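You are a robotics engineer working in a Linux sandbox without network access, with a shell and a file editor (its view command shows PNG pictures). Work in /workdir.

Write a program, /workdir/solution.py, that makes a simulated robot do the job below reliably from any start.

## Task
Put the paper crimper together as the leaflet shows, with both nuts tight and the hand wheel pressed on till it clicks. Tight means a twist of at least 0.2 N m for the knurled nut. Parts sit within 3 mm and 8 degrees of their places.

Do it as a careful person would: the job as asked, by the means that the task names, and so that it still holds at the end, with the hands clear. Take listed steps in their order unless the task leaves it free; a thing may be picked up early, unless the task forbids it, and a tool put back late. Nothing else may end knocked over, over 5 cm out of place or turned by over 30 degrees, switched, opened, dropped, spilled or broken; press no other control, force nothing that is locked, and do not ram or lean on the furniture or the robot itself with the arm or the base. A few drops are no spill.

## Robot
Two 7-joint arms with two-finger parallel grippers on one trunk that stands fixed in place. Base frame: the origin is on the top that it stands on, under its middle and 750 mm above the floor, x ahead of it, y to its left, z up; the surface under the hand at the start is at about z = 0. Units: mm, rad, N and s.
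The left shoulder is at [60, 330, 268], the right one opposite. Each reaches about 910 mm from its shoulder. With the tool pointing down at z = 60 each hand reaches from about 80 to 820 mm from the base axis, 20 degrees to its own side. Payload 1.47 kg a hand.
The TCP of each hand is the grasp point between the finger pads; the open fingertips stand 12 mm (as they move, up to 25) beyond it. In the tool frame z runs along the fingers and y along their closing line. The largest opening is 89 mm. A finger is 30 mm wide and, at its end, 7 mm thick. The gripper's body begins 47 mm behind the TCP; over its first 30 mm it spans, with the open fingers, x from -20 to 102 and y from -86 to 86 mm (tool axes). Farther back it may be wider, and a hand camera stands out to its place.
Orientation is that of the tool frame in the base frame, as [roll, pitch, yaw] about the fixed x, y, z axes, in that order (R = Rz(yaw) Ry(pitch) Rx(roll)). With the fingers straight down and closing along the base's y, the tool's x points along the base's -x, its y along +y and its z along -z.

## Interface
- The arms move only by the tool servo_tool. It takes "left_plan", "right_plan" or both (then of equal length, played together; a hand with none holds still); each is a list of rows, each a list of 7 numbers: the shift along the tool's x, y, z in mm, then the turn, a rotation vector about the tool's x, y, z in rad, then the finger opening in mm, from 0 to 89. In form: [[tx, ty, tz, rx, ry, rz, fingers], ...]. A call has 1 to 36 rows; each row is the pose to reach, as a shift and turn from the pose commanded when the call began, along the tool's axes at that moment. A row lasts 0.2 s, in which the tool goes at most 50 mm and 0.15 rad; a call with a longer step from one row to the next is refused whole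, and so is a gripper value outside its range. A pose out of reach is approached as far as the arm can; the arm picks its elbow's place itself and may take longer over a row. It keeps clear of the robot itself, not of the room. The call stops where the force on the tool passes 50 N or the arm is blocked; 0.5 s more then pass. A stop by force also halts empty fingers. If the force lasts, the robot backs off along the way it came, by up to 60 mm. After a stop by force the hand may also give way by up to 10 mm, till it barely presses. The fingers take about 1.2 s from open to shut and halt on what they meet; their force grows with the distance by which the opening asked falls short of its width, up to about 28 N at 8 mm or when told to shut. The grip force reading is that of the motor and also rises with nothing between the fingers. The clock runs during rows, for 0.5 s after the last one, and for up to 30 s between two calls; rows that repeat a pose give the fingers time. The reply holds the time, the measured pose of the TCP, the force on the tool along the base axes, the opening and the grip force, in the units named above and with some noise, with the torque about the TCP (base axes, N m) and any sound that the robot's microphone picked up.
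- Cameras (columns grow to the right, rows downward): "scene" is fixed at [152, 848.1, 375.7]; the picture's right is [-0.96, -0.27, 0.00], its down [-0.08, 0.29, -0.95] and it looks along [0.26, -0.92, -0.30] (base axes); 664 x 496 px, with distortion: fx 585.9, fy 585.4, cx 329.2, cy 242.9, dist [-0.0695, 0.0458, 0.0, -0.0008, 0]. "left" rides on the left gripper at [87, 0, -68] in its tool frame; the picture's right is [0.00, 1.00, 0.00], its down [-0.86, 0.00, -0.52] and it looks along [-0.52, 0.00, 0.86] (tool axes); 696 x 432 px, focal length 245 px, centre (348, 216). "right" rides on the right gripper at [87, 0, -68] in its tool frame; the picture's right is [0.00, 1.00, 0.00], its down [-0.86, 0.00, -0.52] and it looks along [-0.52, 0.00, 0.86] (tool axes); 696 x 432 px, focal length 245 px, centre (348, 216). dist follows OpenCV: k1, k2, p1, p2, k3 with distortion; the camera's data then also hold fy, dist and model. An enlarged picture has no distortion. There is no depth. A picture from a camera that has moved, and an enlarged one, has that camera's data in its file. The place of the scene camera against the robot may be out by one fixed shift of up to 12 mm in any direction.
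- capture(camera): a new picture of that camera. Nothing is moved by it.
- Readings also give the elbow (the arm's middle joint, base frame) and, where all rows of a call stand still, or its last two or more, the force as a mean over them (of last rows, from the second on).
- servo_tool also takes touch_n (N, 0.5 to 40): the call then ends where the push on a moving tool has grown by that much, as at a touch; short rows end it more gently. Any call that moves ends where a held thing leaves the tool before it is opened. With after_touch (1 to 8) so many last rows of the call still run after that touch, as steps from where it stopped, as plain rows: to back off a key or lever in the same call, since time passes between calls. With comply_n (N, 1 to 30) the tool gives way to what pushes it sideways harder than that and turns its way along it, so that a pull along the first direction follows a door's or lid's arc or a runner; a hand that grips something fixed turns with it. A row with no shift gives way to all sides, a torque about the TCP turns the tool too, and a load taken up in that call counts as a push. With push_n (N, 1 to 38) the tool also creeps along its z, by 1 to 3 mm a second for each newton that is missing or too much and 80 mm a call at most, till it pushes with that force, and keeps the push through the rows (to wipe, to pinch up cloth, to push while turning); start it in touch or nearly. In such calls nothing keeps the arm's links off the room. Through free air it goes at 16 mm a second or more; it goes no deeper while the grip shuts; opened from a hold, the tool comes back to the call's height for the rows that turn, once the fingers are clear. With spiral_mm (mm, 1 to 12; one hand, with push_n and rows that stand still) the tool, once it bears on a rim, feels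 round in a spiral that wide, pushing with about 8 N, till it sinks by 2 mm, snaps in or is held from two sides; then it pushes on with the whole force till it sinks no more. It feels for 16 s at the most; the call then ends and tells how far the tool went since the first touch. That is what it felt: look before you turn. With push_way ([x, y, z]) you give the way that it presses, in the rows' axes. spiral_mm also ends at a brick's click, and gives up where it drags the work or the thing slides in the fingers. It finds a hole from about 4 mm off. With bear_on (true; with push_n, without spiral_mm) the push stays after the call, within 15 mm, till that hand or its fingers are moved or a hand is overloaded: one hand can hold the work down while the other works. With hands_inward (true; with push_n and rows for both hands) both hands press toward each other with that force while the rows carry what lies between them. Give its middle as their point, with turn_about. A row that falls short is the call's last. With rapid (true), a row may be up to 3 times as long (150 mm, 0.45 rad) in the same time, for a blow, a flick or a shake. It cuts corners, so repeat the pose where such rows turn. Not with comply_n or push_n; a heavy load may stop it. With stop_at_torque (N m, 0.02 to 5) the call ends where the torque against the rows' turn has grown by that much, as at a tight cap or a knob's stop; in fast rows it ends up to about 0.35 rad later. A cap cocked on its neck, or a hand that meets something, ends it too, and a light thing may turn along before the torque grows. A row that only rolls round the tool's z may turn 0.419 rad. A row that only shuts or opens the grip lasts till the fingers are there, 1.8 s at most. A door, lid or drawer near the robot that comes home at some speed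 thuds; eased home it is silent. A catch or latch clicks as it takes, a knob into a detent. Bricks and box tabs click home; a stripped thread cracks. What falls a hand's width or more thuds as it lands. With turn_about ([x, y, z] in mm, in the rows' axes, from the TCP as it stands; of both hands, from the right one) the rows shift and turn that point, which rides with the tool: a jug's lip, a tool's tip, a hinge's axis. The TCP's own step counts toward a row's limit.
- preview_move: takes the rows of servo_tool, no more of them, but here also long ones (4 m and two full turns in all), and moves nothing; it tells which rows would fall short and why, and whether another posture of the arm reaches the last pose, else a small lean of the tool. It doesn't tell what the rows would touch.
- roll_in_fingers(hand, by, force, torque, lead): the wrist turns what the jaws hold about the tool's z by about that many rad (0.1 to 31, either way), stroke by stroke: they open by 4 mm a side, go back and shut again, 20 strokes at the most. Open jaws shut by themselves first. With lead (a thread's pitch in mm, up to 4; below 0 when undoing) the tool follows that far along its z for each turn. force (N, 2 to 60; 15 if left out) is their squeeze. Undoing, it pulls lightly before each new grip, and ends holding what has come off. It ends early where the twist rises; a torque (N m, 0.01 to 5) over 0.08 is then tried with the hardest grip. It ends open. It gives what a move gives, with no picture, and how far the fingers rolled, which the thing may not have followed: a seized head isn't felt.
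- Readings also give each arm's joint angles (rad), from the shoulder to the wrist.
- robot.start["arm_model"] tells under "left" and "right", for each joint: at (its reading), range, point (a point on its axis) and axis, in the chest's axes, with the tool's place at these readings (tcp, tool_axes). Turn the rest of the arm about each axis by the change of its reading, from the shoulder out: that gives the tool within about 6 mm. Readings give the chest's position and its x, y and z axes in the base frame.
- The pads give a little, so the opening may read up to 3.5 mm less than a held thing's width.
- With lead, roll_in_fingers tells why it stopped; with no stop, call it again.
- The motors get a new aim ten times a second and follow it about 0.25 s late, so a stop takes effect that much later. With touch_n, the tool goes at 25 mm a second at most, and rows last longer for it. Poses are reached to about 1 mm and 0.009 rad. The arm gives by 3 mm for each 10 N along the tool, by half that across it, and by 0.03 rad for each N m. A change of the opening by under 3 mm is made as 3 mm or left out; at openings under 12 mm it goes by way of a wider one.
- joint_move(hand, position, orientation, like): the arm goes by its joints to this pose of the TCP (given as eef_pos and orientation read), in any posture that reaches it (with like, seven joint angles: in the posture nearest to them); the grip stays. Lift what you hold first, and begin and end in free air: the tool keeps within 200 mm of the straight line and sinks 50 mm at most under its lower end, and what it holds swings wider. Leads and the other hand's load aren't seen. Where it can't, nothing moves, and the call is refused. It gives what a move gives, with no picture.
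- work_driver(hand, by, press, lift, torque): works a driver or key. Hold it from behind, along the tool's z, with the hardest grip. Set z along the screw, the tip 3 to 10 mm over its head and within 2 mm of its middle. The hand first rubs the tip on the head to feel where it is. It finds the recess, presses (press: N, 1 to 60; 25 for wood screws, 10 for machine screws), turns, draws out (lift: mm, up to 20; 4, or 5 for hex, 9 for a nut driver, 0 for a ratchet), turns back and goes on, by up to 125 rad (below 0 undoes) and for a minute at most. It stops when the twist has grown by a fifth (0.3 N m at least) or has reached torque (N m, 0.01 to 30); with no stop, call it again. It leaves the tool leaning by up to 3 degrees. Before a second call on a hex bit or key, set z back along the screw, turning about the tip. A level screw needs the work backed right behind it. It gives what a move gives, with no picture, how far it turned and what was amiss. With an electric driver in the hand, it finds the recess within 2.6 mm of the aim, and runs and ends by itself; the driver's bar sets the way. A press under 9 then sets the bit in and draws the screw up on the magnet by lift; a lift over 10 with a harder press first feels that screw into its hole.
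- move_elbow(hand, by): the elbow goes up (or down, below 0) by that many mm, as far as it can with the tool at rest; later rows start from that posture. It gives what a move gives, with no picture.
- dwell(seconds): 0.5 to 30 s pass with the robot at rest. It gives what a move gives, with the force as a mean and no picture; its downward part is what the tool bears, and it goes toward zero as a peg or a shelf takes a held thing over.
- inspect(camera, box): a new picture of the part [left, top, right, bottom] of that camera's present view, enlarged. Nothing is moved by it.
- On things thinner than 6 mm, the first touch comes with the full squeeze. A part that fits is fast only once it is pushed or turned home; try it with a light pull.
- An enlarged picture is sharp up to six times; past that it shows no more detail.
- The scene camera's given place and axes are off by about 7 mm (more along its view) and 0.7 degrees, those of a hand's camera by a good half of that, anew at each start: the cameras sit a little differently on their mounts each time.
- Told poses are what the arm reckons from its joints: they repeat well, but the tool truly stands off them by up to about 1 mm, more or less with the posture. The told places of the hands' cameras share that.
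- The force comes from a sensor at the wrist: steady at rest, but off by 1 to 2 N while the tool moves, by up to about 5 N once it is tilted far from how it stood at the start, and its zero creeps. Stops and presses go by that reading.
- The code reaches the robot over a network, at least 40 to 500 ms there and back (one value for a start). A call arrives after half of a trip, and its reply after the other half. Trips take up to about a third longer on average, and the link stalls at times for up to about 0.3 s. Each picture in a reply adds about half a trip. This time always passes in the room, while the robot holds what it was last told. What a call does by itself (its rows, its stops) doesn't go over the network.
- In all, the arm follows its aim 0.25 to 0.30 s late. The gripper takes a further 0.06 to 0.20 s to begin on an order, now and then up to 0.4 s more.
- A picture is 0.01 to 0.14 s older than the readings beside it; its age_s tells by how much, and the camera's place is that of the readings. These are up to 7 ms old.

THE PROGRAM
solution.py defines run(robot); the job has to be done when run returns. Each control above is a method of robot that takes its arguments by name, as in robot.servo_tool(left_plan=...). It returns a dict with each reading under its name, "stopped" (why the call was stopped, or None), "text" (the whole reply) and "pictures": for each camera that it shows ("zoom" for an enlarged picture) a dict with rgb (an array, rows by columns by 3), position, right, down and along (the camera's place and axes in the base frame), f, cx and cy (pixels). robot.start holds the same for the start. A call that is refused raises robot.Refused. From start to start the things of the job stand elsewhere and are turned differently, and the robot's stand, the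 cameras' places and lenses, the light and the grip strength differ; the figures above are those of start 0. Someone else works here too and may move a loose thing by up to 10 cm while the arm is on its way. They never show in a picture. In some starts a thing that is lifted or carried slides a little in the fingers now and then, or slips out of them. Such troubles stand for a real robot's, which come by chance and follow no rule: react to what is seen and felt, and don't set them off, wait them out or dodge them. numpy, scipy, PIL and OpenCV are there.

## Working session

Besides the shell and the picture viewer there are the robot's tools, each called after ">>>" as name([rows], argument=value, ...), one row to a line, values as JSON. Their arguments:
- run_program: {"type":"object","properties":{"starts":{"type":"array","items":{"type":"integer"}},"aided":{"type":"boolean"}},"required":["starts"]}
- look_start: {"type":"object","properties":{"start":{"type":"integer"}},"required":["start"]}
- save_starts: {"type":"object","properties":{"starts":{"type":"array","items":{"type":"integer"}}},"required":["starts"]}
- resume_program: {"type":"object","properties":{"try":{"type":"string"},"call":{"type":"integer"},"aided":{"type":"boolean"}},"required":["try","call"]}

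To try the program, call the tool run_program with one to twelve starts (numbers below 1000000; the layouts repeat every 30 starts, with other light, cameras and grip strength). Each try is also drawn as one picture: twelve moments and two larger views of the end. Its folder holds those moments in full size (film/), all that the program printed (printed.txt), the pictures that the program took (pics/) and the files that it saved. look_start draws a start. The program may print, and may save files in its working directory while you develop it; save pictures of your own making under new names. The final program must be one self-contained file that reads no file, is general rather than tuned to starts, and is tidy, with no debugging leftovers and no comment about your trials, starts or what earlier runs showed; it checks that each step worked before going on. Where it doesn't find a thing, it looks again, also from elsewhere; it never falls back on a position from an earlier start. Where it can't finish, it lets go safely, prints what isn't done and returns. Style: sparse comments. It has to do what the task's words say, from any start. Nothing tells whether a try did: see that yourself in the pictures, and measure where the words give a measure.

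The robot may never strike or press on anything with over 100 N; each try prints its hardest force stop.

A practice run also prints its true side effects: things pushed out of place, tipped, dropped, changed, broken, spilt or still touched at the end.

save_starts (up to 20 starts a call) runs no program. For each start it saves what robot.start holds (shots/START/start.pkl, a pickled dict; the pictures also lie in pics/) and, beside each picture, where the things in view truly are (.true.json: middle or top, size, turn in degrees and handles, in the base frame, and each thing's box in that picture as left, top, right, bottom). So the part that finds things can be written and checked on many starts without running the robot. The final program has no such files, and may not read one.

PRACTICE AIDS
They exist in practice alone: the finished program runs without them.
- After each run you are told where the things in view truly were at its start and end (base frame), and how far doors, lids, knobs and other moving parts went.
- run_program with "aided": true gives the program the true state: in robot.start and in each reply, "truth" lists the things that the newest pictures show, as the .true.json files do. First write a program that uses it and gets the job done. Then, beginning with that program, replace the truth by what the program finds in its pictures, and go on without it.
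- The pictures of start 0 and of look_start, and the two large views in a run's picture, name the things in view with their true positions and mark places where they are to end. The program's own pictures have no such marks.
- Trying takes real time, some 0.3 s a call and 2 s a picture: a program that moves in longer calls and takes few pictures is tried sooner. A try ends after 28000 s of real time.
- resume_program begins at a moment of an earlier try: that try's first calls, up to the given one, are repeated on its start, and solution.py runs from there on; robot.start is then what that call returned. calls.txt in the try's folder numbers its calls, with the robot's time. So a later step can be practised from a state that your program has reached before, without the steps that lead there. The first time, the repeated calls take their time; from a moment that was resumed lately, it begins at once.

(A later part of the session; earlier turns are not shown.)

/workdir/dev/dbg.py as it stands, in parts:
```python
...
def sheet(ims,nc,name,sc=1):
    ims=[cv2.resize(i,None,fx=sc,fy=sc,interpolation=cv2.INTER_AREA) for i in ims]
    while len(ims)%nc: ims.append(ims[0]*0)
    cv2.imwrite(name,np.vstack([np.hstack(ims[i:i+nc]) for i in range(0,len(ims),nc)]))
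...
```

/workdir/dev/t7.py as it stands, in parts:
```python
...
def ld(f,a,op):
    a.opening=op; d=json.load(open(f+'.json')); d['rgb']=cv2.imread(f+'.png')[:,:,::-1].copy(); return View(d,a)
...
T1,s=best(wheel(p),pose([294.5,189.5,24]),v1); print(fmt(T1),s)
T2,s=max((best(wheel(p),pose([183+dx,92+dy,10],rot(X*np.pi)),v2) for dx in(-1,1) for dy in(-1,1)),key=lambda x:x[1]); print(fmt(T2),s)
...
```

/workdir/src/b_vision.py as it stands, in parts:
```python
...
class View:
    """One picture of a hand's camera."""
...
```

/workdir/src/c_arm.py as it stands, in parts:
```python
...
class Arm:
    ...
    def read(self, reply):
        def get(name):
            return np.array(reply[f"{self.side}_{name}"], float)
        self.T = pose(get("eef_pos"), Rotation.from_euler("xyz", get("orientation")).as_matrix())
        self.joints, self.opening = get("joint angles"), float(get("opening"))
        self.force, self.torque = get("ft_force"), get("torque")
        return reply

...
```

```bash
cd /workdir && cat src/c_arm.py dev/x0.py dev/dbg.py dev/e1.py
```

```text
# ---------------------------------------------------------------- the arms

CAMERA = pose([86.6, 0, -67.5], np.c_[Y, [-0.856, 0, -0.517], [-0.517, 0, 0.856]])
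UPPER_ARM, FOREARM = np.array([52.5, 0, 293]), np.array([-77.5, 0, 342.5])
HAND = Shape(gripper_boxes(20), step=50)
TRAVEL_HEIGHT = 190


class Arm:
    def __init__(self, robot, side):
        self.robot, self.side = robot, side
        model = robot.start["arm_model"][side]
        self.limits = np.array(model["range"])
        self.shoulder = np.array(robot.start["chest position"]) + model["point"][0]
        self.mirror = np.where(np.arange(7) % 2, 1, np.sign(model["axis"][0][2]))
        self.mount = np.eye(4)
        self.read(robot.start)
        self.aim, self.asked = self.T, 89.0

    def read(self, reply):
        def get(name):
            return np.array(reply[f"{self.side}_{name}"], float)
        self.T = pose(get("eef_pos"), Rotation.from_euler("xyz", get("orientation")).as_matrix())
        self.joints, self.opening = get("joint angles"), float(get("opening"))
        self.force, self.torque = get("ft_force"), get("torque")
        return reply

    def postures(self, T):
        """Joint angles, elbow and wrist for each of a range of angles of the last joint."""
        q7 = np.linspace(-2.9, 2.9, 59)
        R6 = T[:3, :3] @ rz(np.pi - q7)
        wrist = T[:3, 3] - 150 * T[:3, 2] + R6 @ [76, 0, -97]
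        d = wrist - self.shoulder
        a, b = np.linalg.norm(UPPER_ARM), np.linalg.norm(FOREARM)
        with np.errstate(invalid="ignore"):
            q4 = (np.arccos(((d * d).sum(1) - a * a - b * b) / (2 * a * b))
                  + np.arctan2(UPPER_ARM[0], UPPER_ARM[2]) - np.arctan2(FOREARM[0], FOREARM[2]))
            v = ry(-q4) @ UPPER_ARM + FOREARM
            d6 = np.einsum("nij,ni->nj", R6, d)
            q6 = np.arctan2(-d6[:, 0], d6[:, 2]) - np.arccos(v[:, 2] / np.hypot(d6[:, 0], d6[:, 2]))
        R5 = R6 @ ry(-q6)
        d5 = np.einsum("nij,ni->nj", R5, d) * np.sign(v[:, :1])
        q5 = -np.arctan2(d5[:, 1], d5[:, 0])
        R3 = R5 @ rz(-q5) @ ry(-q4)
        w = np.where(R3[:, 2, 0] < 0, 1, -1)
        q = np.c_[np.arctan2(w * R3[:, 1, 2], w * R3[:, 0, 2]), w * np.arccos(np.clip(R3[:, 2, 2], -1, 1)),
                  np.arctan2(w * R3[:, 2, 1], -w * R3[:, 2, 0]), q4, q5, q6, q7]
        return q * self.mirror, self.shoulder + R3 @ UPPER_ARM, wrist

    def posture(self, T):
        """The easiest posture for a pose and its strain, which is infinite where there is none."""
        q, elbow, wrist = self.postures(T)
        room = np.minimum(q - self.limits[:, 0], self.limits[:, 1] - q).min(1)
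        strain = (4 * np.maximum(0.3 - room, 0) + np.maximum(540 - elbow[:, 2], 0) / 150
                  + 0.3 * np.abs(q[:, 4]) + 2 * np.maximum(0.5 - q[:, 5], 0))
        strain[~((room > 0.03) & (q[:, 5] > 0.15) & (elbow[:, 2] > 300) & (wrist[:, 2] > 130))] = np.inf
        best = strain.argmin()
        return q[best], strain[best]

    def rows(self, targets, step, opening):
        rows, last, back = [], self.aim, inv(self.aim)
        for target in targets:
            d = between(last, target)
            n = max(1, int(np.ceil(max(np.linalg.norm(d[:3]) / step, np.linalg.norm(d[3:]) / 0.13))))
            for k in range(1, n + 1):
                T = back @ nudged(last, d * k / n)
                rows.append([*map(float, T[:3, 3]), *map(float, rotvec(T[:3, :3])), float(opening)])
            last = target
        return rows

    def play(self, rows, **options):
        return self.read(self.robot.servo_tool(**{self.side + "_plan": rows}, **options))

    def note_aim(self, aim):
        """Rows count from the commanded pose, which the arm meets only to half a step."""
        give = 0.6 + 0.3 * np.linalg.norm(self.force), 0.005 + 0.03 * np.linalg.norm(self.torque)
        bound = np.repeat(give, 3)
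        self.aim = nudged(self.T, np.clip(between(self.T, aim), -bound, bound))

    def move(self, *targets, step=30, opening=None, rest=1, **options):
        """Goes in straight lines through the poses, step mm a row."""
        self.asked = self.asked if opening is None else opening
        rows = self.rows(targets, step, self.asked)
        while len(rows) + rest > 36:
            step *= 1.15
            rows = self.rows(targets, step, self.asked)
        start, reply = self.aim, self.play(rows + rows[-1:] * rest, **options)
        if not reply["stopped"]:
            self.note_aim(targets[-1])
        elif "row's line" in reply["stopped"]:
            d = between(start, targets[-1])
            self.note_aim(nudged(start, d * (between(start, self.T)[:3] @ d[:3]) / max(d[:3] @ d[:3], 1e-6)))
        else:
            self.aim = self.T
        return reply

    def grip(self, opening):
        self.asked = float(np.clip(opening, 0, 89))
        return self.play([[0.0] * 6 + [self.asked]] * 3)

    def wait(self, seconds=0.5):
        return self.read(self.robot.dwell(seconds=seconds))

    def jump(self, T, like):
        angles = Rotation.from_matrix(T[:3, :3]).as_euler("xyz")
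        self.read(self.robot.joint_move(hand=self.side, position=T[:3, 3].tolist(),
                                        orientation=angles.tolist(), like=like.tolist()))
        self.note_aim(T)

    def raised(self, T, load=()):
        """The pose, lifted until the hand and its load pass over everything."""
        low = apply(T, np.vstack([HAND.corners, *load]))[:, 2].min()
        return shifted(T, Z * max(0, TRAVEL_HEIGHT - low))

    def travel(self, T, load=()):
        up, over = self.raised(self.aim, load), self.raised(T, load)
        if up[2, 3] > self.aim[2, 3] + 5:
            self.move(up, step=40, rest=0)
        self.jump(over, self.posture(over)[0])

    def viewpoint(self, eyes, target):
        """The easiest tool pose that has the camera at one of the eyes, looking at the target."""
        options = []
        for eye, roll in itertools.product(eyes, np.arange(0, 6.2, np.pi / 8)):
            T = pose(eye, align(Z, unit(target - eye)) @ rot(Z * roll)) @ inv(CAMERA)
            q, strain = self.posture(T)
            if T[2, 2] < -0.6 and strain < np.inf:
                options.append((strain + 1.5 * T[2, 2] + 0.25 * np.abs(q - self.joints).max(), T))
        return min(options, key=lambda o: o[0])[1] if options else None

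    def capture(self):
        return View(self.robot.capture(camera=self.side)["pictures"][self.side], self)

    def look(self, points, border=6.0):
        """An enlarged picture that holds the points."""
        q = apply(inv(self.T @ CAMERA @ self.mount), np.reshape(points, (-1, 3)))
        depth = np.maximum(q[:, 2:], 30)
        uv, size = 245 * q[:, :2] / depth + [348, 216], np.array([696, 432])
        scale = np.clip(((np.ptp(uv, axis=0) + 490 * border / depth.mean()) / size).max(), 1 / 6, 1)
        half = size * scale / 2
        mid = np.clip((uv.min(0) + uv.max(0)) / 2, half, size - half)
        box = np.r_[mid - half, mid + half].round().astype(int).tolist()
        return View(self.robot.inspect(camera=self.side, box=box)["pictures"]["zoom"], self)

def truth(r,name):
    return [t for t in r.get('truth',[]) if t['name']==name]
def travel(a,T,h=210):
    if a.T[2,3]<h-5: a.move(shifted(a.T,Z*(h-a.T[2,3])))
    H=shifted(T,Z*max(0,h-T[2,3])); q,s=a.posture(H)
    a.jump(H,q)
    if T[2,3]<h: a.move(T)
def tool(p,yaw,tilt=0): return pose(p,rot(Z*yaw)@rot(Y*tilt)@DOWN)
def calib(a,F):
    vs=[]; c=F[:3,3]; sg=1 if a.side=='left' else -1
    for dx,dy,z,yaw,t in((60,sg*200,260,-sg*.5+3.14-sg*1.0,0),(40,0,260,3.14,.2),(0,-sg*90,230,sg*1.0,0),(130,-sg*20,230,3.14,-.3),(0,sg*80,220,-sg*2.2,-.2)):
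        T=tool(c+[dx,dy,z],yaw,t); q,s=a.posture(T)
        if s==np.inf: print('skip'); continue
        a.jump(T,q); a.wait(); vs.append(a.look(apply(F,FRAME.corners),10))
    a.mount,F=calibrate(vs,F); print(a.side,'mount',fmt(a.mount),'frame',fmt(F),[round(fit(FRAME,F,[v],(.5,))[1],2) for v in vs])
    for i,v in enumerate(vs): pickle.dump((v.rgb,v.told,v.f,v.centre),open(f'cal_{a.side}{i}.pk','wb'))
    return F
IMS=[]
def see(a,shape,T,reach=NEAR,others=(),prior=None,views=(),border=8):
    v=a.look(apply(T,shape.corners),border)
    T,s=fit(shape,T,[v,*views],reach,others,prior); IMS.append(drawv(v,[(shape,T)],others)); cv2.imwrite(f'see{len(IMS):02d}.png',IMS[-1])
    return T,s,v
def locate(a,shape,T,yaw):
    c=T[:3,3]; vs=[]
    for d,t in((0,0),(1.3,0.1)):
        P=tool([max(c[0],250),c[1],200],yaw+d,t); travel(a,P,200); a.wait(); vs.append(a.look(apply(T,shape.corners),10))
    T,s=fit(shape,T,vs,NEAR+FINE); print('located',fmt(T),round(s,2)); return T
def grasp(shape,T,G,a,op,back=50):
    P=T@G; travel(a,shifted(P,Z*back)); a.grip(op)
    T2,s,v=see(a,shape,T,prior=(T,np.eye(3),[1,1,.3,.005,.005,.02])); print('pre',fmt(T2),round(s,2)); P=T2@G
    a.move(shifted(P,Z*15),step=15); r=a.move(P,step=5,touch_n=6); print('down',r['stopped'],between(P,a.T))
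    r=a.grip(0); print('gripped',a.opening,r[a.side+'_grip_force'],a.force)
    T3,s,v=see(a,shape,T2,prior=(T2,np.eye(3),[1,1,.2,.005,.005,.03])); H=inv(v.tool)@T3; print('on table',between(inv(G),H),round(s,2))
    a.move(shifted(P,Z*40),step=8); a.wait(); print('weight',a.force)
    return H
def inhand(a,shape,H,sig=(1,.2,1,.01,.03,.01),others=()):
    T=a.T@H; T,s,v=see(a,shape,T,(2,1.5)+FINE,others,prior=(T,a.T[:3,:3],sig),border=5); H2=inv(v.tool)@T; print('in hand',between(H,H2),round(s,2)); return H2
def seeframe(a,F,others):
    F2,s,v=see(a,FRAME,F,(2,1.5)+FINE,others,prior=(F,np.eye(3),[3,3,1,.004,.004,.03])); print('frame',between(F,F2),round(s,2)); return F2
def settle(a,P):
    for i in range(3):
        a.move(P,step=10); d=between(a.T,P)
        if np.abs(d[:3]).max()<.15 and np.abs(d[3:]).max()<.003: break
    print('settle',i,d[:3],d[3:]*1000)
def lower(a,P,touch=3,step=3):
    r=a.move(P,step=step,touch_n=touch); print('lower',r['stopped'],between(P,a.T)[:3],a.force,a.torque); return r
def setup(robot,start=2):
    if 'arm_model' not in robot.start:
        s=pickle.load(open(f'/workdir/shots/{start}/start.pkl','rb')); s.update(robot.dwell(seconds=.5)); robot.start=s
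    L,R=Arm(robot,'left'),Arm(robot,'right')
    L.asked,R.asked=[o if g<10 else 0 for o,g in((L.opening,robot.start['left_grip_force']),(R.opening,robot.start['right_grip_force']))]
    L.mount=nudged(np.eye(4),np.array([-0.3543, 0.405, -2.289, -0.0028, 0.0094, 0.0018])); R.mount=nudged(np.eye(4),np.array([2.2, -0.5459, -2.6299, 0.0036, -0.001, 0.001]))
    return L,R,pose([225.3,-3.1,0],rot(Z*1.717))
def insert(a,shape,H,F,seat,top,end,touch=8,others=()):
    def at(z): return F@pose([0,0,z])@seat@inv(H)
    travel(a,at(top+45)); 
    H=inhand(a,shape,H,others=[(FRAME,F)])
    a.move(at(top+4),step=10)
    F=seeframe(a,F,[(shape,a.T@H),*others]); a.move(at(top+4)); print('res',between(a.T,at(top+4)))
    lower(a,at(top-8),touch,2); lower(a,at((top+end)/2),touch,5); lower(a,at(end-3),5,5)
    print('ended',fmt(inv(F)@a.T@H))
    return F,H
def brief(r,side='right'):
    return ' | '.join(l for l in r['text'].split('\n') if not l.startswith(('left' if side=='right' else 'right','chest')) and 'joint' not in l and 'elbow' not in l)
class Spy:
    def __init__(s,r): s.r=r; s.start=r.start; s.Refused=r.Refused; s.n=0
    def __getattr__(s,name):
        f=getattr(s.r,name)
        def g(**k):
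            r=f(**k); s.n+=1
            ex={k:v for k,v in r.items() if not k.startswith(('left','right','chest')) and k not in('text','time_s','pictures','truth','stops so far') and v}
            ex={k:(v[:110] if isinstance(v,str) else v) for k,v in ex.items()}
            if ex: print('   #',s.n,name,r.get('time_s'),ex,r.get('left_opening'),r.get('right_opening'))
            return r
        return g


import pickle, time
np.set_printoptions(precision=2,suppress=True,linewidth=170)
def drawv(v,items,others=()):
    im=v.rgb[:,:,::-1].copy()
    for m,T in items:
        M=v.match(m,T,1,others)
        if M is None: continue
        for p,w in zip(v.project(M[0])[0],M[4]): cv2.circle(im,tuple(int(round(x)) for x in p),1,(255,0,255) if w<1 else (0,0,255),-1)
    return im
def sheet(ims,nc,name,sc=1):
    ims=[cv2.resize(i,None,fx=sc,fy=sc,interpolation=cv2.INTER_AREA) for i in ims]
    while len(ims)%nc: ims.append(ims[0]*0)
    cv2.imwrite(name,np.vstack([np.hstack(ims[i:i+nc]) for i in range(0,len(ims),nc)]))
def fmt(T): return f"{T[:3,3].round(2)} {np.degrees(Rotation.from_matrix(T[:3,:3]).as_euler('xyz')).round(2)}"
SURVEY=[([240,500,400],[270,400,0]),([430,350,400],[300,320,0]),([210,190,400],[270,200,0]),([400,70,400],[290,100,0]),([300,-130,290],[260,0,60]),([170,40,290],[260,0,60])]
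def run(robot):
    arms=[Arm(robot,'left'),Arm(robot,'right')]; out=[]
    TR=pickle.load(open('/workdir/truth.pkl','rb')); 
    tr=[]
    def note(r):
        for t in r.get('truth',[]):
            if not any(t['name']==u['name'] and t['centre']==u['centre'] for u in tr): tr.append(t)
    def shot(a,r,k,tag):
        p=r['pictures'][k]; note(r); out.append(dict(side=a.side,opening=a.opening,tag=tag,T=a.T,pic={**p,'rgb':cv2.imencode('.png',p['rgb'])[1]}))
    note(robot.start)
    def zoom(a,pts,tag,border=6):
        f=robot.inspect; got={}
        class P: 
            def inspect(s,**k): got['r']=f(**k); return got['r']
        a.robot=P(); a.look(pts,border); a.robot=robot; shot(a,got['r'],'zoom',tag)
    def park(a,sg): a.travel(a.viewpoint([np.array([240,sg*500,400.])],np.array([270,sg*400,0.])))
    park(arms[1],-1)
    for a,sg in zip(arms,(1,-1)):
        for i,(e,t) in enumerate(SURVEY):
            T=a.viewpoint([np.array(e)*[1,sg,1.]],np.array(t)*[1,sg,1.])
            if T is None: print('no pose',a.side,i); continue
            try: a.travel(T)
            except robot.Refused as x: print('refused',a.side,i,x); continue
            shot(a,robot.capture(camera=a.side),a.side,('survey',i))
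            fr=[t for t in tr if t['name']=='crimper frame']
            if i>=2 and fr: zoom(a,apply(pose([*fr[0]['centre'][:2],0],rot(Z*np.radians(fr[0]['yaw']))),FRAME.corners),('frame',i),10)
        parts=[t for t in tr if t['name'] in('bearing block','pressure block','knurled nut','bridge plate','drive roller','top roller','hand wheel') and t['centre'][1]*sg>0]
        c=np.array([280,sg*280,15.])
        for j,az in enumerate((-1.6*sg,0,1.9*sg) if sg<0 else(-1.3,.6)):
            T=a.viewpoint([c+[150*np.cos(az),150*np.sin(az),300]],c)
            try: a.travel(T)
            except robot.Refused as x: print('refused',a.side,'look',j,x); continue
            shot(a,robot.capture(camera=a.side),a.side,('look',j))
            for t in parts: zoom(a,np.array(t['centre'])+np.vstack([np.eye(3),-np.eye(3)])*max(t['size'])*.55,('part',j,t['name'],t['centre']),15)
        if sg>0: park(a,sg)
    pickle.dump((out,tr,{k:v for k,v in robot.start.items() if k!='pictures'}),open('data.pk','wb'))
```

```bash
cd /workdir && cat dev/t2.py; for f in blocks rollers bridge nut2 wheel; do echo "--- $f"; cat dev/e1_$f.py; done; ls runs/022_start30 runs/022_start30/pics | head -30; cat runs/022_start30/printed.txt | head; cat runs/022_start30/calls.txt | head -20
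```

```text
exec(open('/workdir/src/a_geom.py').read()+open('/workdir/src/b_vision.py').read()+open('/workdir/src/c_arm.py').read()+open('/workdir/dev/dbg.py').read())
class Rb: pass
rb=Rb(); rb.start=pickle.load(open('/workdir/shots/0/start.pkl','rb'))
if __name__=='__main__':
  import k0
  for h in('left','right'):
    a=Arm(rb,h); c=k0.Chain(rb.start,h)
    for p,yaw,t in(([300,0,200],2,0),([300,-100,30],-2,.6),([500,0,100],3,0),([185,330 if h=='left' else -330,30],3.14,-.4)):
        T=pose(p,rot(Z*yaw)@rot(Y*t)@DOWN); t0=time.time(); q,s=a.posture(T); print(q,s,np.abs(c.fk(q)[0]-T).max(),time.time()-t0)
  a=Arm(rb,'right')
  vs=[View(pickle.load(open(f'/workdir/runs/007_start0/fr{k:02d}.pkl','rb')),a) for k in(0,3,6,9)]
  t0=time.time(); m,T=calibrate(vs,pose([259,-33,0],rot([0,0,np.radians(-172)]))); print(fmt(m),fmt(T),time.time()-t0,fit(FRAME,T,vs,FINE)[1])
--- blocks
def run(robot):
    L,R=Arm(robot,'left'),Arm(robot,'right')
    F=pose([225,-3,0],rot(Z*np.radians(98)))
    travel(R,tool([250,-450,300],3.14-.5)); FL=calib(L,F)
    travel(L,tool([250,450,300],3.14+.5)); F=calib(R,F)
    pickle.dump((L.mount,R.mount,FL,F),open('cal.pk','wb'))
    for k,(c,yaw,tilt) in enumerate((([335,-212,22],141,-.75),([358,-419,22],160,0))):
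        T=locate(R,BLOCK,pose(c,rot(Z*np.radians(yaw))),2.5)
        G0=tool([0,0,0],np.pi/2,tilt)@pose([0,0,-24 if tilt else -22])
        Gs=[G0,turn(Z*np.pi)@G0]
        G=min(Gs,key=lambda G:R.posture(T@G)[1]); print([R.posture(T@G)[1] for G in Gs])
        H=grasp(BLOCK,T,G,R,36); H=inhand(R,BLOCK,H)
        u=ENDS[k]
        opts=[pose([u*SLOT_X,0,0],rot(Z*a)) for a in(0,np.pi)]
        st=[R.posture(F@pose([0,0,130])@o@inv(H))[1] for o in opts]; print(st); o=opts[int(np.argmin(st))]
        def at(z,dx=0,dy=0): return F@pose([dx,dy,z])@o@inv(H)
        travel(R,at(165)); R.move(at(130),step=10)
        for i in range(2):
            F=seeframe(R,F,[(BLOCK,R.T@H)]); H=inhand(R,BLOCK,H,others=[(FRAME,F)]); settle(R,at(128))
        for dx,dy in((0,1.5),(0,1.0),(0,-1.0),(0,.7),(0,-.7),(1.5,0),(-1.5,0),(1,0),(-1,0),(0,0)):
            R.move(at(128,dx,dy),step=5); print(dx,dy,end=' '); lower(R,at(119,dx,dy),2,1.5)
            R.move(at(128,dx,dy),step=5)
        H=inhand(R,BLOCK,H,others=[(FRAME,F)])
        zs=(100,70,40,23) if tilt else (100,68)
        for z in zs: lower(R,at(z),4,5)
        r=R.grip(30); print(r['text'][-200:])
        R.move(R.T@pose([0,0,-70]))
        see(R,BLOCK,F@pose([u*50,0,25]),others=[(FRAME,F)]); T,s,v=see(R,BLOCK,F@pose([u*50,0,25]),others=[(FRAME,F)]); print('placed',fmt(inv(F)@T),s)
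    R.move(shifted(R.T,Z*80)); R.look(apply(F,FRAME.corners))
--- rollers
def run(robot):
    L,R,F=setup(robot)
    travel(R,tool([250,-450,300],3.14-.5))
    for shape,c,lean,z in((DRIVE_ROLLER,[184,315,23.5],.4,47.5),(TOP_ROLLER,[274,313,23.5],.3,77)):
        T=pose(c,rot(X*np.pi/2))
        vs=[]
        for p,yaw in(([300,250,210],-2.0),([300,380,210],2.0)):
            travel(L,tool(p,yaw,0),200); L.grip(60); vs.append(L.look(apply(T,shape.corners),10))
        T,s=fit(shape,T,vs,COARSE+FINE); print('located',fmt(T),s)
        ax=T[:3,2]; up=unit(Z-ax*ax[2]); T=pose(T[:3,3],np.c_[np.cross(up,ax),up,ax]); T=T@turn(Z*0)
        best=None
        for sg in(1,-1):
          for flip in (0,np.pi):
            G=turn(Z*sg*lean)@pose(R=np.c_[Z,-X,-Y])@turn(Z*flip)@pose([0,0,-16]); st=L.posture(T@G)[1]
            if best is None or st<best[0]: best=st,G,sg
        _,G,sg=best; print(best[0],sg)
        P=T@G; travel(L,P@pose([0,0,-70]),150); L.grip(48)
        T2,s,v=see(L,shape,T,prior=(T,np.eye(3),[1,1,.3,.005,.005,.02])); print('pre',fmt(T2),s)
        P=shifted(P,T2[:3,3]-T[:3,3]); L.move(P@pose([0,0,-25]),step=15); r=L.move(P,step=5,touch_n=6); print(r['stopped'])
        r=L.grip(0); print('gripped',L.opening,L.force)
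        H=inv(L.T)@T2; L.move(shifted(P,Z*60)+0,step=8); L.wait(); print('weight',L.force,L.torque)
        H=inhand(L,shape,H,(2,.3,2,.01,.03,.01))
        ax=H[:3,2]; up=unit(-Z+ax*ax[2]); H=pose(H[:3,3],np.c_[np.cross(up,ax),up,ax]); print('H',fmt(H))
        opts=[pose(R=rot(Z*a)@np.c_[Y,Z,X]) for a in((0,) if shape is DRIVE_ROLLER else (0,np.pi))]
        st=[L.posture(F@pose([0,0,130])@o@inv(H))[1] for o in opts]; print(st)
        F,H=insert(L,shape,H,F,opts[int(np.argmin(st))],POST_TOP+8,z)
        r=L.grip(40); L.move(shifted(L.aim,Z*110))
        T,s,v=see(L,shape,F@pose([0,0,z])@opts[int(np.argmin(st))],others=[(FRAME,F)]); print('placed',fmt(inv(F)@T),s)
    L.look(apply(F,FRAME.corners))
--- bridge
def run(robot):
    L,R,F=setup(robot)
    travel(L,tool([250,450,300],3.14+.5))
    for k,(c,yaw) in enumerate((([292,-144,22],-64),([285,-375,22],-149))):
        T=locate(R,BLOCK,pose(c,rot(Z*np.radians(yaw))),2.5)
        G0=tool([0,0,0],np.pi/2,0)@pose([0,0,-24])
        G=min([G0,turn(Z*np.pi)@G0],key=lambda G:R.posture(T@G)[1])
        H=grasp(BLOCK,T,G,R,36); H=inhand(R,BLOCK,H)
        opts=[pose([ENDS[k]*SLOT_X,0,0],rot(Z*a)) for a in(0,np.pi)]
        o=min(opts,key=lambda o:R.posture(F@pose([0,0,130])@o@inv(H))[1])
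        F,H=insert(R,BLOCK,H,F,o,POST_TOP+13,97)
        R.grip(28); R.move(shifted(R.aim,Z*70))
        T,s,v=see(R,BLOCK,F@pose([0,0,97])@o,others=[(FRAME,F)]); print('placed',fmt(inv(F)@T),s)
    T=locate(R,BRIDGE,pose([189,-227,9],rot(Z*np.radians(160))),2.5)
    Gs=[turn(Z*a)@tool([0,0,12],0,t)@pose([0,0,-25+15*abs(t)]) for a in(0,np.pi) for t in(0,.2,-.2)]
    print([R.posture(T@G)[1] for G in Gs]); G=min(Gs,key=lambda G:R.posture(T@G)[1])
    H=grasp(BRIDGE,T,G,R,36); H=inhand(R,BRIDGE,H)
    o=min([turn(Z*a) for a in(0,np.pi)],key=lambda o:R.posture(F@pose([0,0,130])@o@inv(H))[1])
    F,H=insert(R,BRIDGE,H,F,o,STUD_TOP,POST_TOP)
    R.grip(28); R.move(shifted(R.aim,Z*70))
    T,s,v=see(R,BRIDGE,F@pose([0,0,POST_TOP])@o,others=[(FRAME,F)]); print('placed',fmt(inv(F)@T),s)
--- nut2
def run(robot):
    L,R,F=setup(robot)
    c=[186,-371,18.5]; T=pose(c)
    out=np.arctan2(c[1]+330,c[0]-60)
    G=tool([0,0,4],out+np.pi,-.45)@pose([0,0,-24])
    travel(R,T@G@pose([0,0,-60]),150); R.grip(40); R.move(T@G,step=10); R.grip(0); print('gripped',R.opening)
    R.move(shifted(R.aim,[25,0,50]))
    S=pose([300,-300,18.5]); R.move(shifted(S@G,Z*30)); R.move(S@G,step=8); R.grip(40); R.move(shifted(R.aim,Z*60))
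    G=tool([0,0,-2],np.pi,0)@pose([0,0,-24.8])
    H=grasp(NUT,S,G,R,42); H=inhand(R,NUT,H); H=pose(H[:3,3],inv(G)[:3,:3])
    def at(z,yaw=2.5): return pose(apply(F,[50,POST_Y,z]),rot(Z*yaw))@inv(H)
    travel(R,at(175)); H2=inhand(R,NUT,H); H[:3,3]=H2[:3,3]
    F=seeframe(R,F,[(NUT,R.T@H),(BRIDGE,F@pose([0,0,POST_TOP]))])
    R.move(at(152),step=10)
    for z in(142,139,137):
        r=R.move(at(z),rest=2); print(z,fmt(inv(F)@R.T@H),R.force,R.torque,r['stopped'])
        if R.force[2]>4: break
    R.look(apply(F,[[50,POST_Y,120],[50,POST_Y,165]]),15)
    print(r['text'].split('allow')[-1][:60],R.joints)
    def spin(a,dz,n,o): return [[0.,0.,dz*k/n,0.,0.,a*k/n,o] for k in range(1,n+1)]
    R.grip(36); a=-2.65-R.joints[6]; r=R.play(spin(a,0,int(abs(a)/.4)+1,36.)); print(R.joints,r['time_s'])
    for i in range(9):
        R.grip(0); A=5.3
        r=R.play(spin(A,A/6.283*1.25,13,0.),stop_at_torque=.15); print(i,brief(r),R.joints[6],fmt(inv(F)@R.T@H))
        if r['stopped']: break
        r=R.play([[0.]*6+[36.]]+spin(-A,0,13,36.)); print('back',r['time_s'],R.joints[6],r['stopped'])
        if i%2==0: print(fmt(inv(F)@see(R,NUT,R.T@H,others=[(FRAME,F)])[0]))
    r=R.read(robot.roll_in_fingers(hand='right',by=6,force=15,lead=1.25,torque=.35)); R.aim=R.T; R.asked=40; print(brief(r))
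    R.move(shifted(R.aim,Z*70)); travel(R,tool([250,-450,300],3.14-.5))
    T=pose([294,190,24.5]); vs=[]
    for p,yaw in(([330,190,190],3.0),([300,230,190],-2)):
        travel(L,tool(p,yaw,0),190); L.grip(70); vs.append(L.look(apply(T,WHEEL.corners),10))
    T,s=fit(WHEEL,T,vs,NEAR+FINE,prior=(T,np.eye(3),[5,5,1,.005,.005,.01])); print('wheel',fmt(T),s)
    G=tool([0,0,0],np.pi,.5)@pose([0,0,-19]); P=T@G; print('cam',apply(P,CAMERA[:3,3]),L.posture(P)[1])
    travel(L,P@pose([0,0,-60]),150); L.grip(62); L.move(P,step=8); L.grip(0); print('gripped',L.opening,L.force)
    H=inv(L.T)@T; L.move(shifted(P,Z*60),step=10); L.wait(); print(L.force)
    H=inhand(L,WHEEL,H,(1,.3,1,.01,.03,.01))
    up=unit(H[:3,2]); b=unit(np.cross(Y,up)); b=b if b[2]<0 else -b; H=pose(H[:3,3],np.c_[b,np.cross(up,b),up])
    def atw(x): return F@pose([x,0,47.5],np.c_[Z,-Y,X])@inv(H)
    print(fmt(atw(120)),L.posture(atw(120))[1])
    travel(L,atw(125),200); L.look(apply(F,[[40,0,48],[135,0,48]]),20); L.capture()
    R.move(R.aim)
--- wheel
def run(robot):
    robot=Spy(robot); L,R,F=setup(robot)
    travel(R,tool([250,-450,300],3.14-.5))
    W=pose([295,189,23.7],rot(Z*np.radians(10.6))); T=pose(W[:3,3])
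    G=tool([0,0,0],0,.95)@pose([4,0,-15])
    P=T@G
    travel(L,P@pose([0,0,-60]),150); L.grip(62); lower(L,P,6,8); L.grip(0); print('gripped',L.opening,L.force)
    H=inv(L.T)@T; H2=inv(L.T)@W; L.move(shifted(P,Z*60),step=10); L.wait(); print(L.force,L.opening); assert L.opening>40
    H2=inhand(L,WHEEL,H2,(1.5,.5,1.5,.02,.03,.02)); H2=inhand(L,WHEEL,H2,(1.5,.5,1.5,.02,.03,.02))
    def spun(H2): return pose(H2[:3,3],align(H[:3,2],H2[:3,2])@H[:3,:3])
    def atw(x,k,z=0): return F@pose([x,0,47.5+z],np.c_[Z,-Y,X])@turn(Z*k)@inv(spun(H2))
    k=max((0,np.pi),key=lambda k:-atw(120,k)[2,2]); k=min((k,k+.3,k-.3),key=lambda k:L.posture(atw(110,k))[1])
    travel(L,atw(125,k,50),200); H2=inhand(L,WHEEL,H2,(1.5,.5,1.5,.02,.03,.02))
    assert L.opening>40
    B=(BRIDGE,F@pose([0,0,POST_TOP])); F=seeframe(L,F,[(WHEEL,L.T@H2),B])
    D=F@pose([0,0,47.5],np.c_[Y,Z,X]); v=L.look(apply(D,[0,0,75]),20); o=[(WHEEL,L.T@H2),(FRAME,F)]
    D,s=fit(DRIVE_ROLLER,D,[v],(2,1.5)+FINE,o,prior=(D,F[:3,:3],[1,1,1,.01,.01,.01])); cv2.imwrite('w1.png',drawv(v,[(DRIVE_ROLLER,D)],o)); print('stub',apply(inv(F)@D,[0,0,82]),s)
    off=apply(inv(F)@D,[0,0,82])-[82,0,47.5]; F=F@pose([0,off[1],off[2]])
    L.move(atw(105,k,0),step=10)
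    c=apply(F,[95,0,48]); R.grip(89)
    P=min([tool(c+[dx,-40,130],a,t) for dx in(120,160) for a in np.arange(0,6.3,.4) for t in(0,.4)],key=lambda P:R.posture(P)[1]*.1-unit(c-apply(P,CAMERA[:3,3]))@(P@CAMERA)[:3,2])
    travel(R,P,260); v=R.look(apply(F,[[40,0,48],[135,0,48]]),20); cv2.imwrite('w2.png',drawv(v,[(WHEEL,L.T@H2),(DRIVE_ROLLER,D)]))
    for x in range(100,70,-2):
        r=L.move(atw(x,k),rest=2); print(x,fmt(inv(F)@L.T@H2),F[:3,:3].T@L.force,L.torque,r['stopped'],[l for l in r['text'].split('\n') if 'sound' in l or 'click' in l],{k:r[k] for k in r if 'sound' in k or 'hear' in k})
        if r['stopped'] or np.linalg.norm(L.force)>36: break
        if x%4==0: R.look(apply(F,[[40,0,48],[135,0,48]]),20)
    L.grip(62); L.move(L.aim@pose([0,0,-60])); R.look(apply(F,[[40,0,48],[135,0,48]]),20)
runs/022_start30:
calls.txt
data.pk
film
film.png
pics
printed.txt
solution.py

runs/022_start30/pics:
000_left.json
000_left.png
000_right.json
000_right.png
000_scene.json
000_scene.png
003_left.json
003_left.png
006_left.json
006_left.png
008_left.json
008_left.png
009_zoom.json
009_zoom.png
012_left.json
012_left.png
013_zoom.json
013_zoom.png
015_left.json
015_left.png
1 1.9 s joint_move
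2 4.0 s joint_move
3 4.1 s capture
4 6.3 s joint_move
5 6.4 s capture
6 9.0 s joint_move
7 9.1 s capture
8 9.2 s inspect
9 11.6 s joint_move
10 11.7 s capture
11 11.9 s inspect
12 14.0 s joint_move
13 14.1 s capture
14 14.2 s inspect
15 17.3 s joint_move
16 17.4 s capture
17 17.6 s inspect
18 19.5 s joint_move
19 19.6 s capture
20 19.8 s inspect
```

View /workdir/start0/pics/000_scene.png

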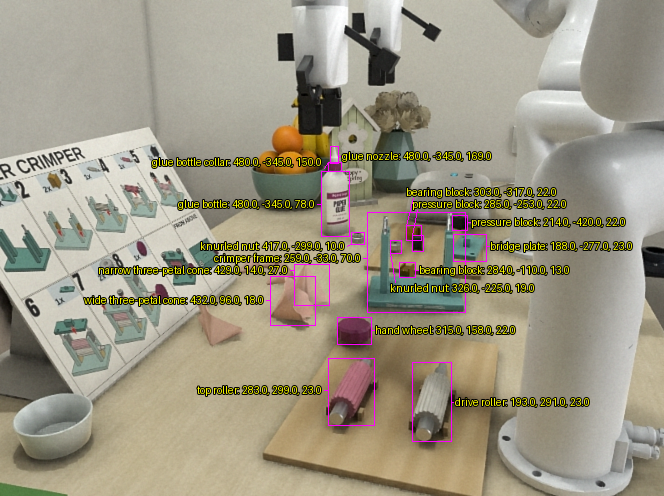

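```bash
cd /workdir && cat > dev/ld.py <<'EOF'
import glob
_src=''.join(open(f).read() for f in sorted(glob.glob('/workdir/src/*.py')))
exec(compile(_src,'sol','exec')); exec(open('/workdir/dev/dbg.py').read())
class Rb: pass
def load(run):
    out,tr,start=pickle.load(open(run+'/data.pk','rb'))
    rb=Rb(); rb.start=start; arms={s:Arm(rb,s) for s in('left','right')}
    for o in out:
        o['pic']['rgb']=cv2.imdecode(o['pic']['rgb'],1); a=arms[o['side']]; a.opening=o['opening']; o['view']=View(o['pic'],a)
    return out,tr,arms
EOF
cat > /tmp/a.py <<'EOF'
exec(open('/workdir/dev/ld.py').read())
out,tr,arms=load('runs/022_start30')
for t in tr: print(t)
print([(o['side'][0],o['tag'][:2]) for o in out])
sheet([o['pic']['rgb'][:,:,::-1] for o in out if o['tag'][0] in('survey',)],3,'/tmp/s.png',.9)
EOF
python3 /tmp/a.py
```

```text
{'name': 'crimper frame', 'centre': [259.0, -33.0, 70.0], 'size': [150.0, 110.0, 139.0], 'yaw': -172.0, 'tilt': 0, 'foot_top_z': [0.0, 139.0]}
{'name': 'bearing block', 'centre': [284.0, -110.0, 13.0], 'size': [20.0, 26.0, 26.0], 'yaw': -12.0, 'tilt': 90, 'foot_top_z': [0.0, 26.0]}
{'name': 'pressure block', 'centre': [285.0, -253.0, 22.0], 'size': [20.0, 26.0, 26.0], 'yaw': -172.0, 'tilt': 0, 'foot_top_z': [9.0, 35.0]}
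{'name': 'bearing block', 'centre': [303.0, -317.0, 22.0], 'size': [20.0, 26.0, 26.0], 'yaw': -120.0, 'tilt': 0, 'foot_top_z': [9.0, 35.0]}
{'name': 'pressure block', 'centre': [214.0, -420.0, 22.0], 'size': [20.0, 26.0, 26.0], 'yaw': -132.0, 'tilt': 0, 'foot_top_z': [9.0, 35.0]}
{'name': 'drive roller', 'centre': [193.0, 291.0, 23.0], 'size': [29.0, 29.0, 142.0], 'yaw': 178.0, 'tilt': 90, 'foot_top_z': [8.0, 39.0]}
{'name': 'top roller', 'centre': [283.0, 299.0, 23.0], 'size': [29.0, 29.0, 120.0], 'yaw': 178.0, 'tilt': 90, 'foot_top_z': [8.0, 39.0]}
{'name': 'bridge plate', 'centre': [188.0, -277.0, 23.0], 'size': [128.0, 52.0, 28.0], 'yaw': -97.0, 'tilt': 0, 'foot_top_z': [9.0, 37.0]}
{'name': 'knurled nut', 'centre': [417.0, -299.0, 10.0], 'size': [27.0, 27.0, 19.0], 'yaw': -124.0, 'tilt': 180, 'foot_top_z': [0.0, 19.0]}
{'name': 'knurled nut', 'centre': [326.0, -225.0, 19.0], 'size': [27.0, 27.0, 19.0], 'yaw': -115.0, 'tilt': 0, 'foot_top_z': [9.0, 28.0]}
{'name': 'hand wheel', 'centre': [315.0, 158.0, 22.0], 'size': [46.0, 46.0, 25.0], 'yaw': 60.0, 'tilt': 0, 'foot_top_z': [9.0, 34.0]}
{'name': 'glue nozzle', 'centre': [480.0, -345.0, 169.0], 'moves': 'turns', 'axis': [0.0, 0.0, 1.0], 'pivot': [480.0, -345.0, 158.0], 'now': 120.0, 'shut_open': [0.0, 120.0]}
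{'name': 'glue bottle collar', 'centre': [480.0, -345.0, 150.0], 'size': [29.0, 28.0, 16.0], 'yaw': -128.0, 'tilt': 0, 'foot_top_z': [142.0, 158.0]}
{'name': 'narrow three-petal cone', 'centre': [429.0, 14.0, 27.0], 'corners': [[467.0, 22.0, 3.0], [441.0, 49.0, 0.0], [390.0, 26.0, 1.0], [438.0, -27.0, 1.0]], 'top_z': 58.0, 'own_corners': [[403.0, 43.0, 2.0], [417.0, -24.0, 2.0], [454.0, -14.0, 2.0], [460.0, 41.0, 1.0]], 'lies_open': 0.67}
{'name': 'glue bottle', 'centre': [480.0, -345.0, 78.0], 'size': [61.0, 41.0, 155.0], 'yaw': -128.0, 'tilt': 0, 'foot_top_z': [0.0, 155.0]}
{'name': 'wide three-petal cone', 'centre': [432.0, 96.0, 18.0], 'corners': [[458.0, 102.0, 4.0], [397.0, 130.0, 16.0], [396.0, 75.0, 0.0], [418.0, 53.0, 26.0]], 'top_z': 67.0, 'own_corners': [[397.0, 130.0, 16.0], [405.0, 57.0, 9.0], [423.0, 57.0, 30.0], [458.0, 102.0, 3.0]], 'lies_open': 0.49}
{'name': 'nail lamp', 'centre': [248.0, -564.0, 50.0], 'size': [210.0, 197.0, 99.0], 'yaw': -90.0, 'tilt': 0, 'foot_top_z': [0.0, 99.0]}
{'name': 'paper calyx', 'centre': [239.0, 501.0, 17.0], 'corners': [[268.0, 497.0, 0.0], [252.0, 528.0, 0.0], [217.0, 522.0, 0.0], [212.0, 487.0, 0.0]], 'top_z': 26.0, 'own_corners': [[217.0, 522.0, 0.0], [212.0, 487.0, 0.0], [244.0, 472.0, 0.0], [252.0, 528.0, 0.0]], 'lies_open': 1.0}
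{'name': 'large paper leaf', 'centre': [257.0, 585.0, 3.0], 'corners': [[279.0, 576.0, 8.0], [265.0, 627.0, 1.0], [234.0, 592.0, 9.0], [250.0, 542.0, 1.0]], 'top_z': 9.0, 'own_corners': [[234.0, 592.0, 9.0], [244.0, 552.0, 3.0], [279.0, 576.0, 8.0], [265.0, 627.0, 1.0]], 'lies_open': 1.0}
{'name': 'bird house ornament', 'centre': [509.0, -607.0, 138.0], 'size': [153.0, 50.0, 276.0], 'yaw': -144.0, 'tilt': 0, 'foot_top_z': [0.0, 277.0]}
{'name': 'oval sign', 'centre': [500.0, -595.0, 91.0], 'size': [86.0, 3.0, 65.0], 'yaw': -144.0, 'tilt': 0, 'foot_top_z': [58.0, 123.0]}
{'name': 'parts board', 'centre': [235.0, 266.0, 10.0], 'size': [300.0, 210.0, 20.0], 'yaw': -92.0, 'tilt': 0, 'foot_top_z': [0.0, 20.0]}
{'name': 'wide two-petal cone', 'centre': [496.0, -36.0, 11.0], 'corners': [[514.0, -21.0, 4.0], [466.0, -28.0, 23.0], [464.0, -37.0, 6.0], [497.0, -70.0, 15.0]], 'top_z': 37.0, 'own_corners': [[466.0, -28.0, 23.0], [486.0, -63.0, 1.0], [497.0, -70.0, 15.0], [514.0, -21.0, 4.0]], 'lies_open': 0.47}
{'name': 'paper snip', 'centre': [200.0, 89.0, 0.0], 'corners': [[203.0, 88.0, 0.0], [201.0, 92.0, 0.0], [198.0, 90.0, 0.0], [200.0, 87.0, 0.0]], 'top_z': 0.0, 'own_corners': [[198.0, 90.0, 0.0], [200.0, 87.0, 0.0], [203.0, 88.0, 0.0], [201.0, 92.0, 0.0]], 'lies_open': 1.0}
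{'name': 'medium paper leaf', 'centre': [205.0, 600.0, 2.0], 'corners': [[227.0, 599.0, 8.0], [201.0, 637.0, 1.0], [183.0, 600.0, 8.0], [211.0, 563.0, 0.0]], 'top_z': 8.0, 'own_corners': [[197.0, 637.0, 1.0], [185.0, 591.0, 8.0], [218.0, 572.0, 3.0], [226.0, 607.0, 8.0]], 'lies_open': 1.0}
{'name': 'parts board', 'centre': [262.0, -285.0, 5.0], 'size': [300.0, 210.0, 9.0], 'yaw': -90.0, 'tilt': 0, 'foot_top_z': [0.0, 9.0]}
[('l', ('survey', 0)), ('l', ('survey', 1)), ('l', ('survey', 2)), ('l', ('frame', 2)), ('l', ('survey', 3)), ('l', ('frame', 3)), ('l', ('survey', 4)), ('l', ('frame', 4)), ('l', ('survey', 5)), ('l', ('frame', 5)), ('l', ('look', 0)), ('l', ('part', 0)), ('l', ('part', 0)), ('l', ('part', 0)), ('l', ('look', 1)), ('l', ('part', 1)), ('l', ('part', 1)), ('l', ('part', 1)), ('r', ('survey', 0)), ('r', ('survey', 1)), ('r', ('survey', 2)), ('r', ('frame', 2)), ('r', ('survey', 3)), ('r', ('frame', 3)), ('r', ('survey', 4)), ('r', ('frame', 4)), ('r', ('survey', 5)), ('r', ('frame', 5)), ('r', ('look', 0)), ('r', ('part', 0)), ('r', ('part', 0)), ('r', ('part', 0)), ('r', ('part', 0)), ('r', ('part', 0)), ('r', ('part', 0)), ('r', ('part', 0)), ('r', ('look', 1)), ('r', ('part', 1)), ('r', ('part', 1)), ('r', ('part', 1)), ('r', ('part', 1)), ('r', ('part', 1)), ('r', ('part', 1)), ('r', ('part', 1)), ('r', ('look', 2)), ('r', ('part', 2)), ('r', ('part', 2)), ('r', ('part', 2)), ('r', ('part', 2)), ('r', ('part', 2)), ('r', ('part', 2)), ('r', ('part', 2))]
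```

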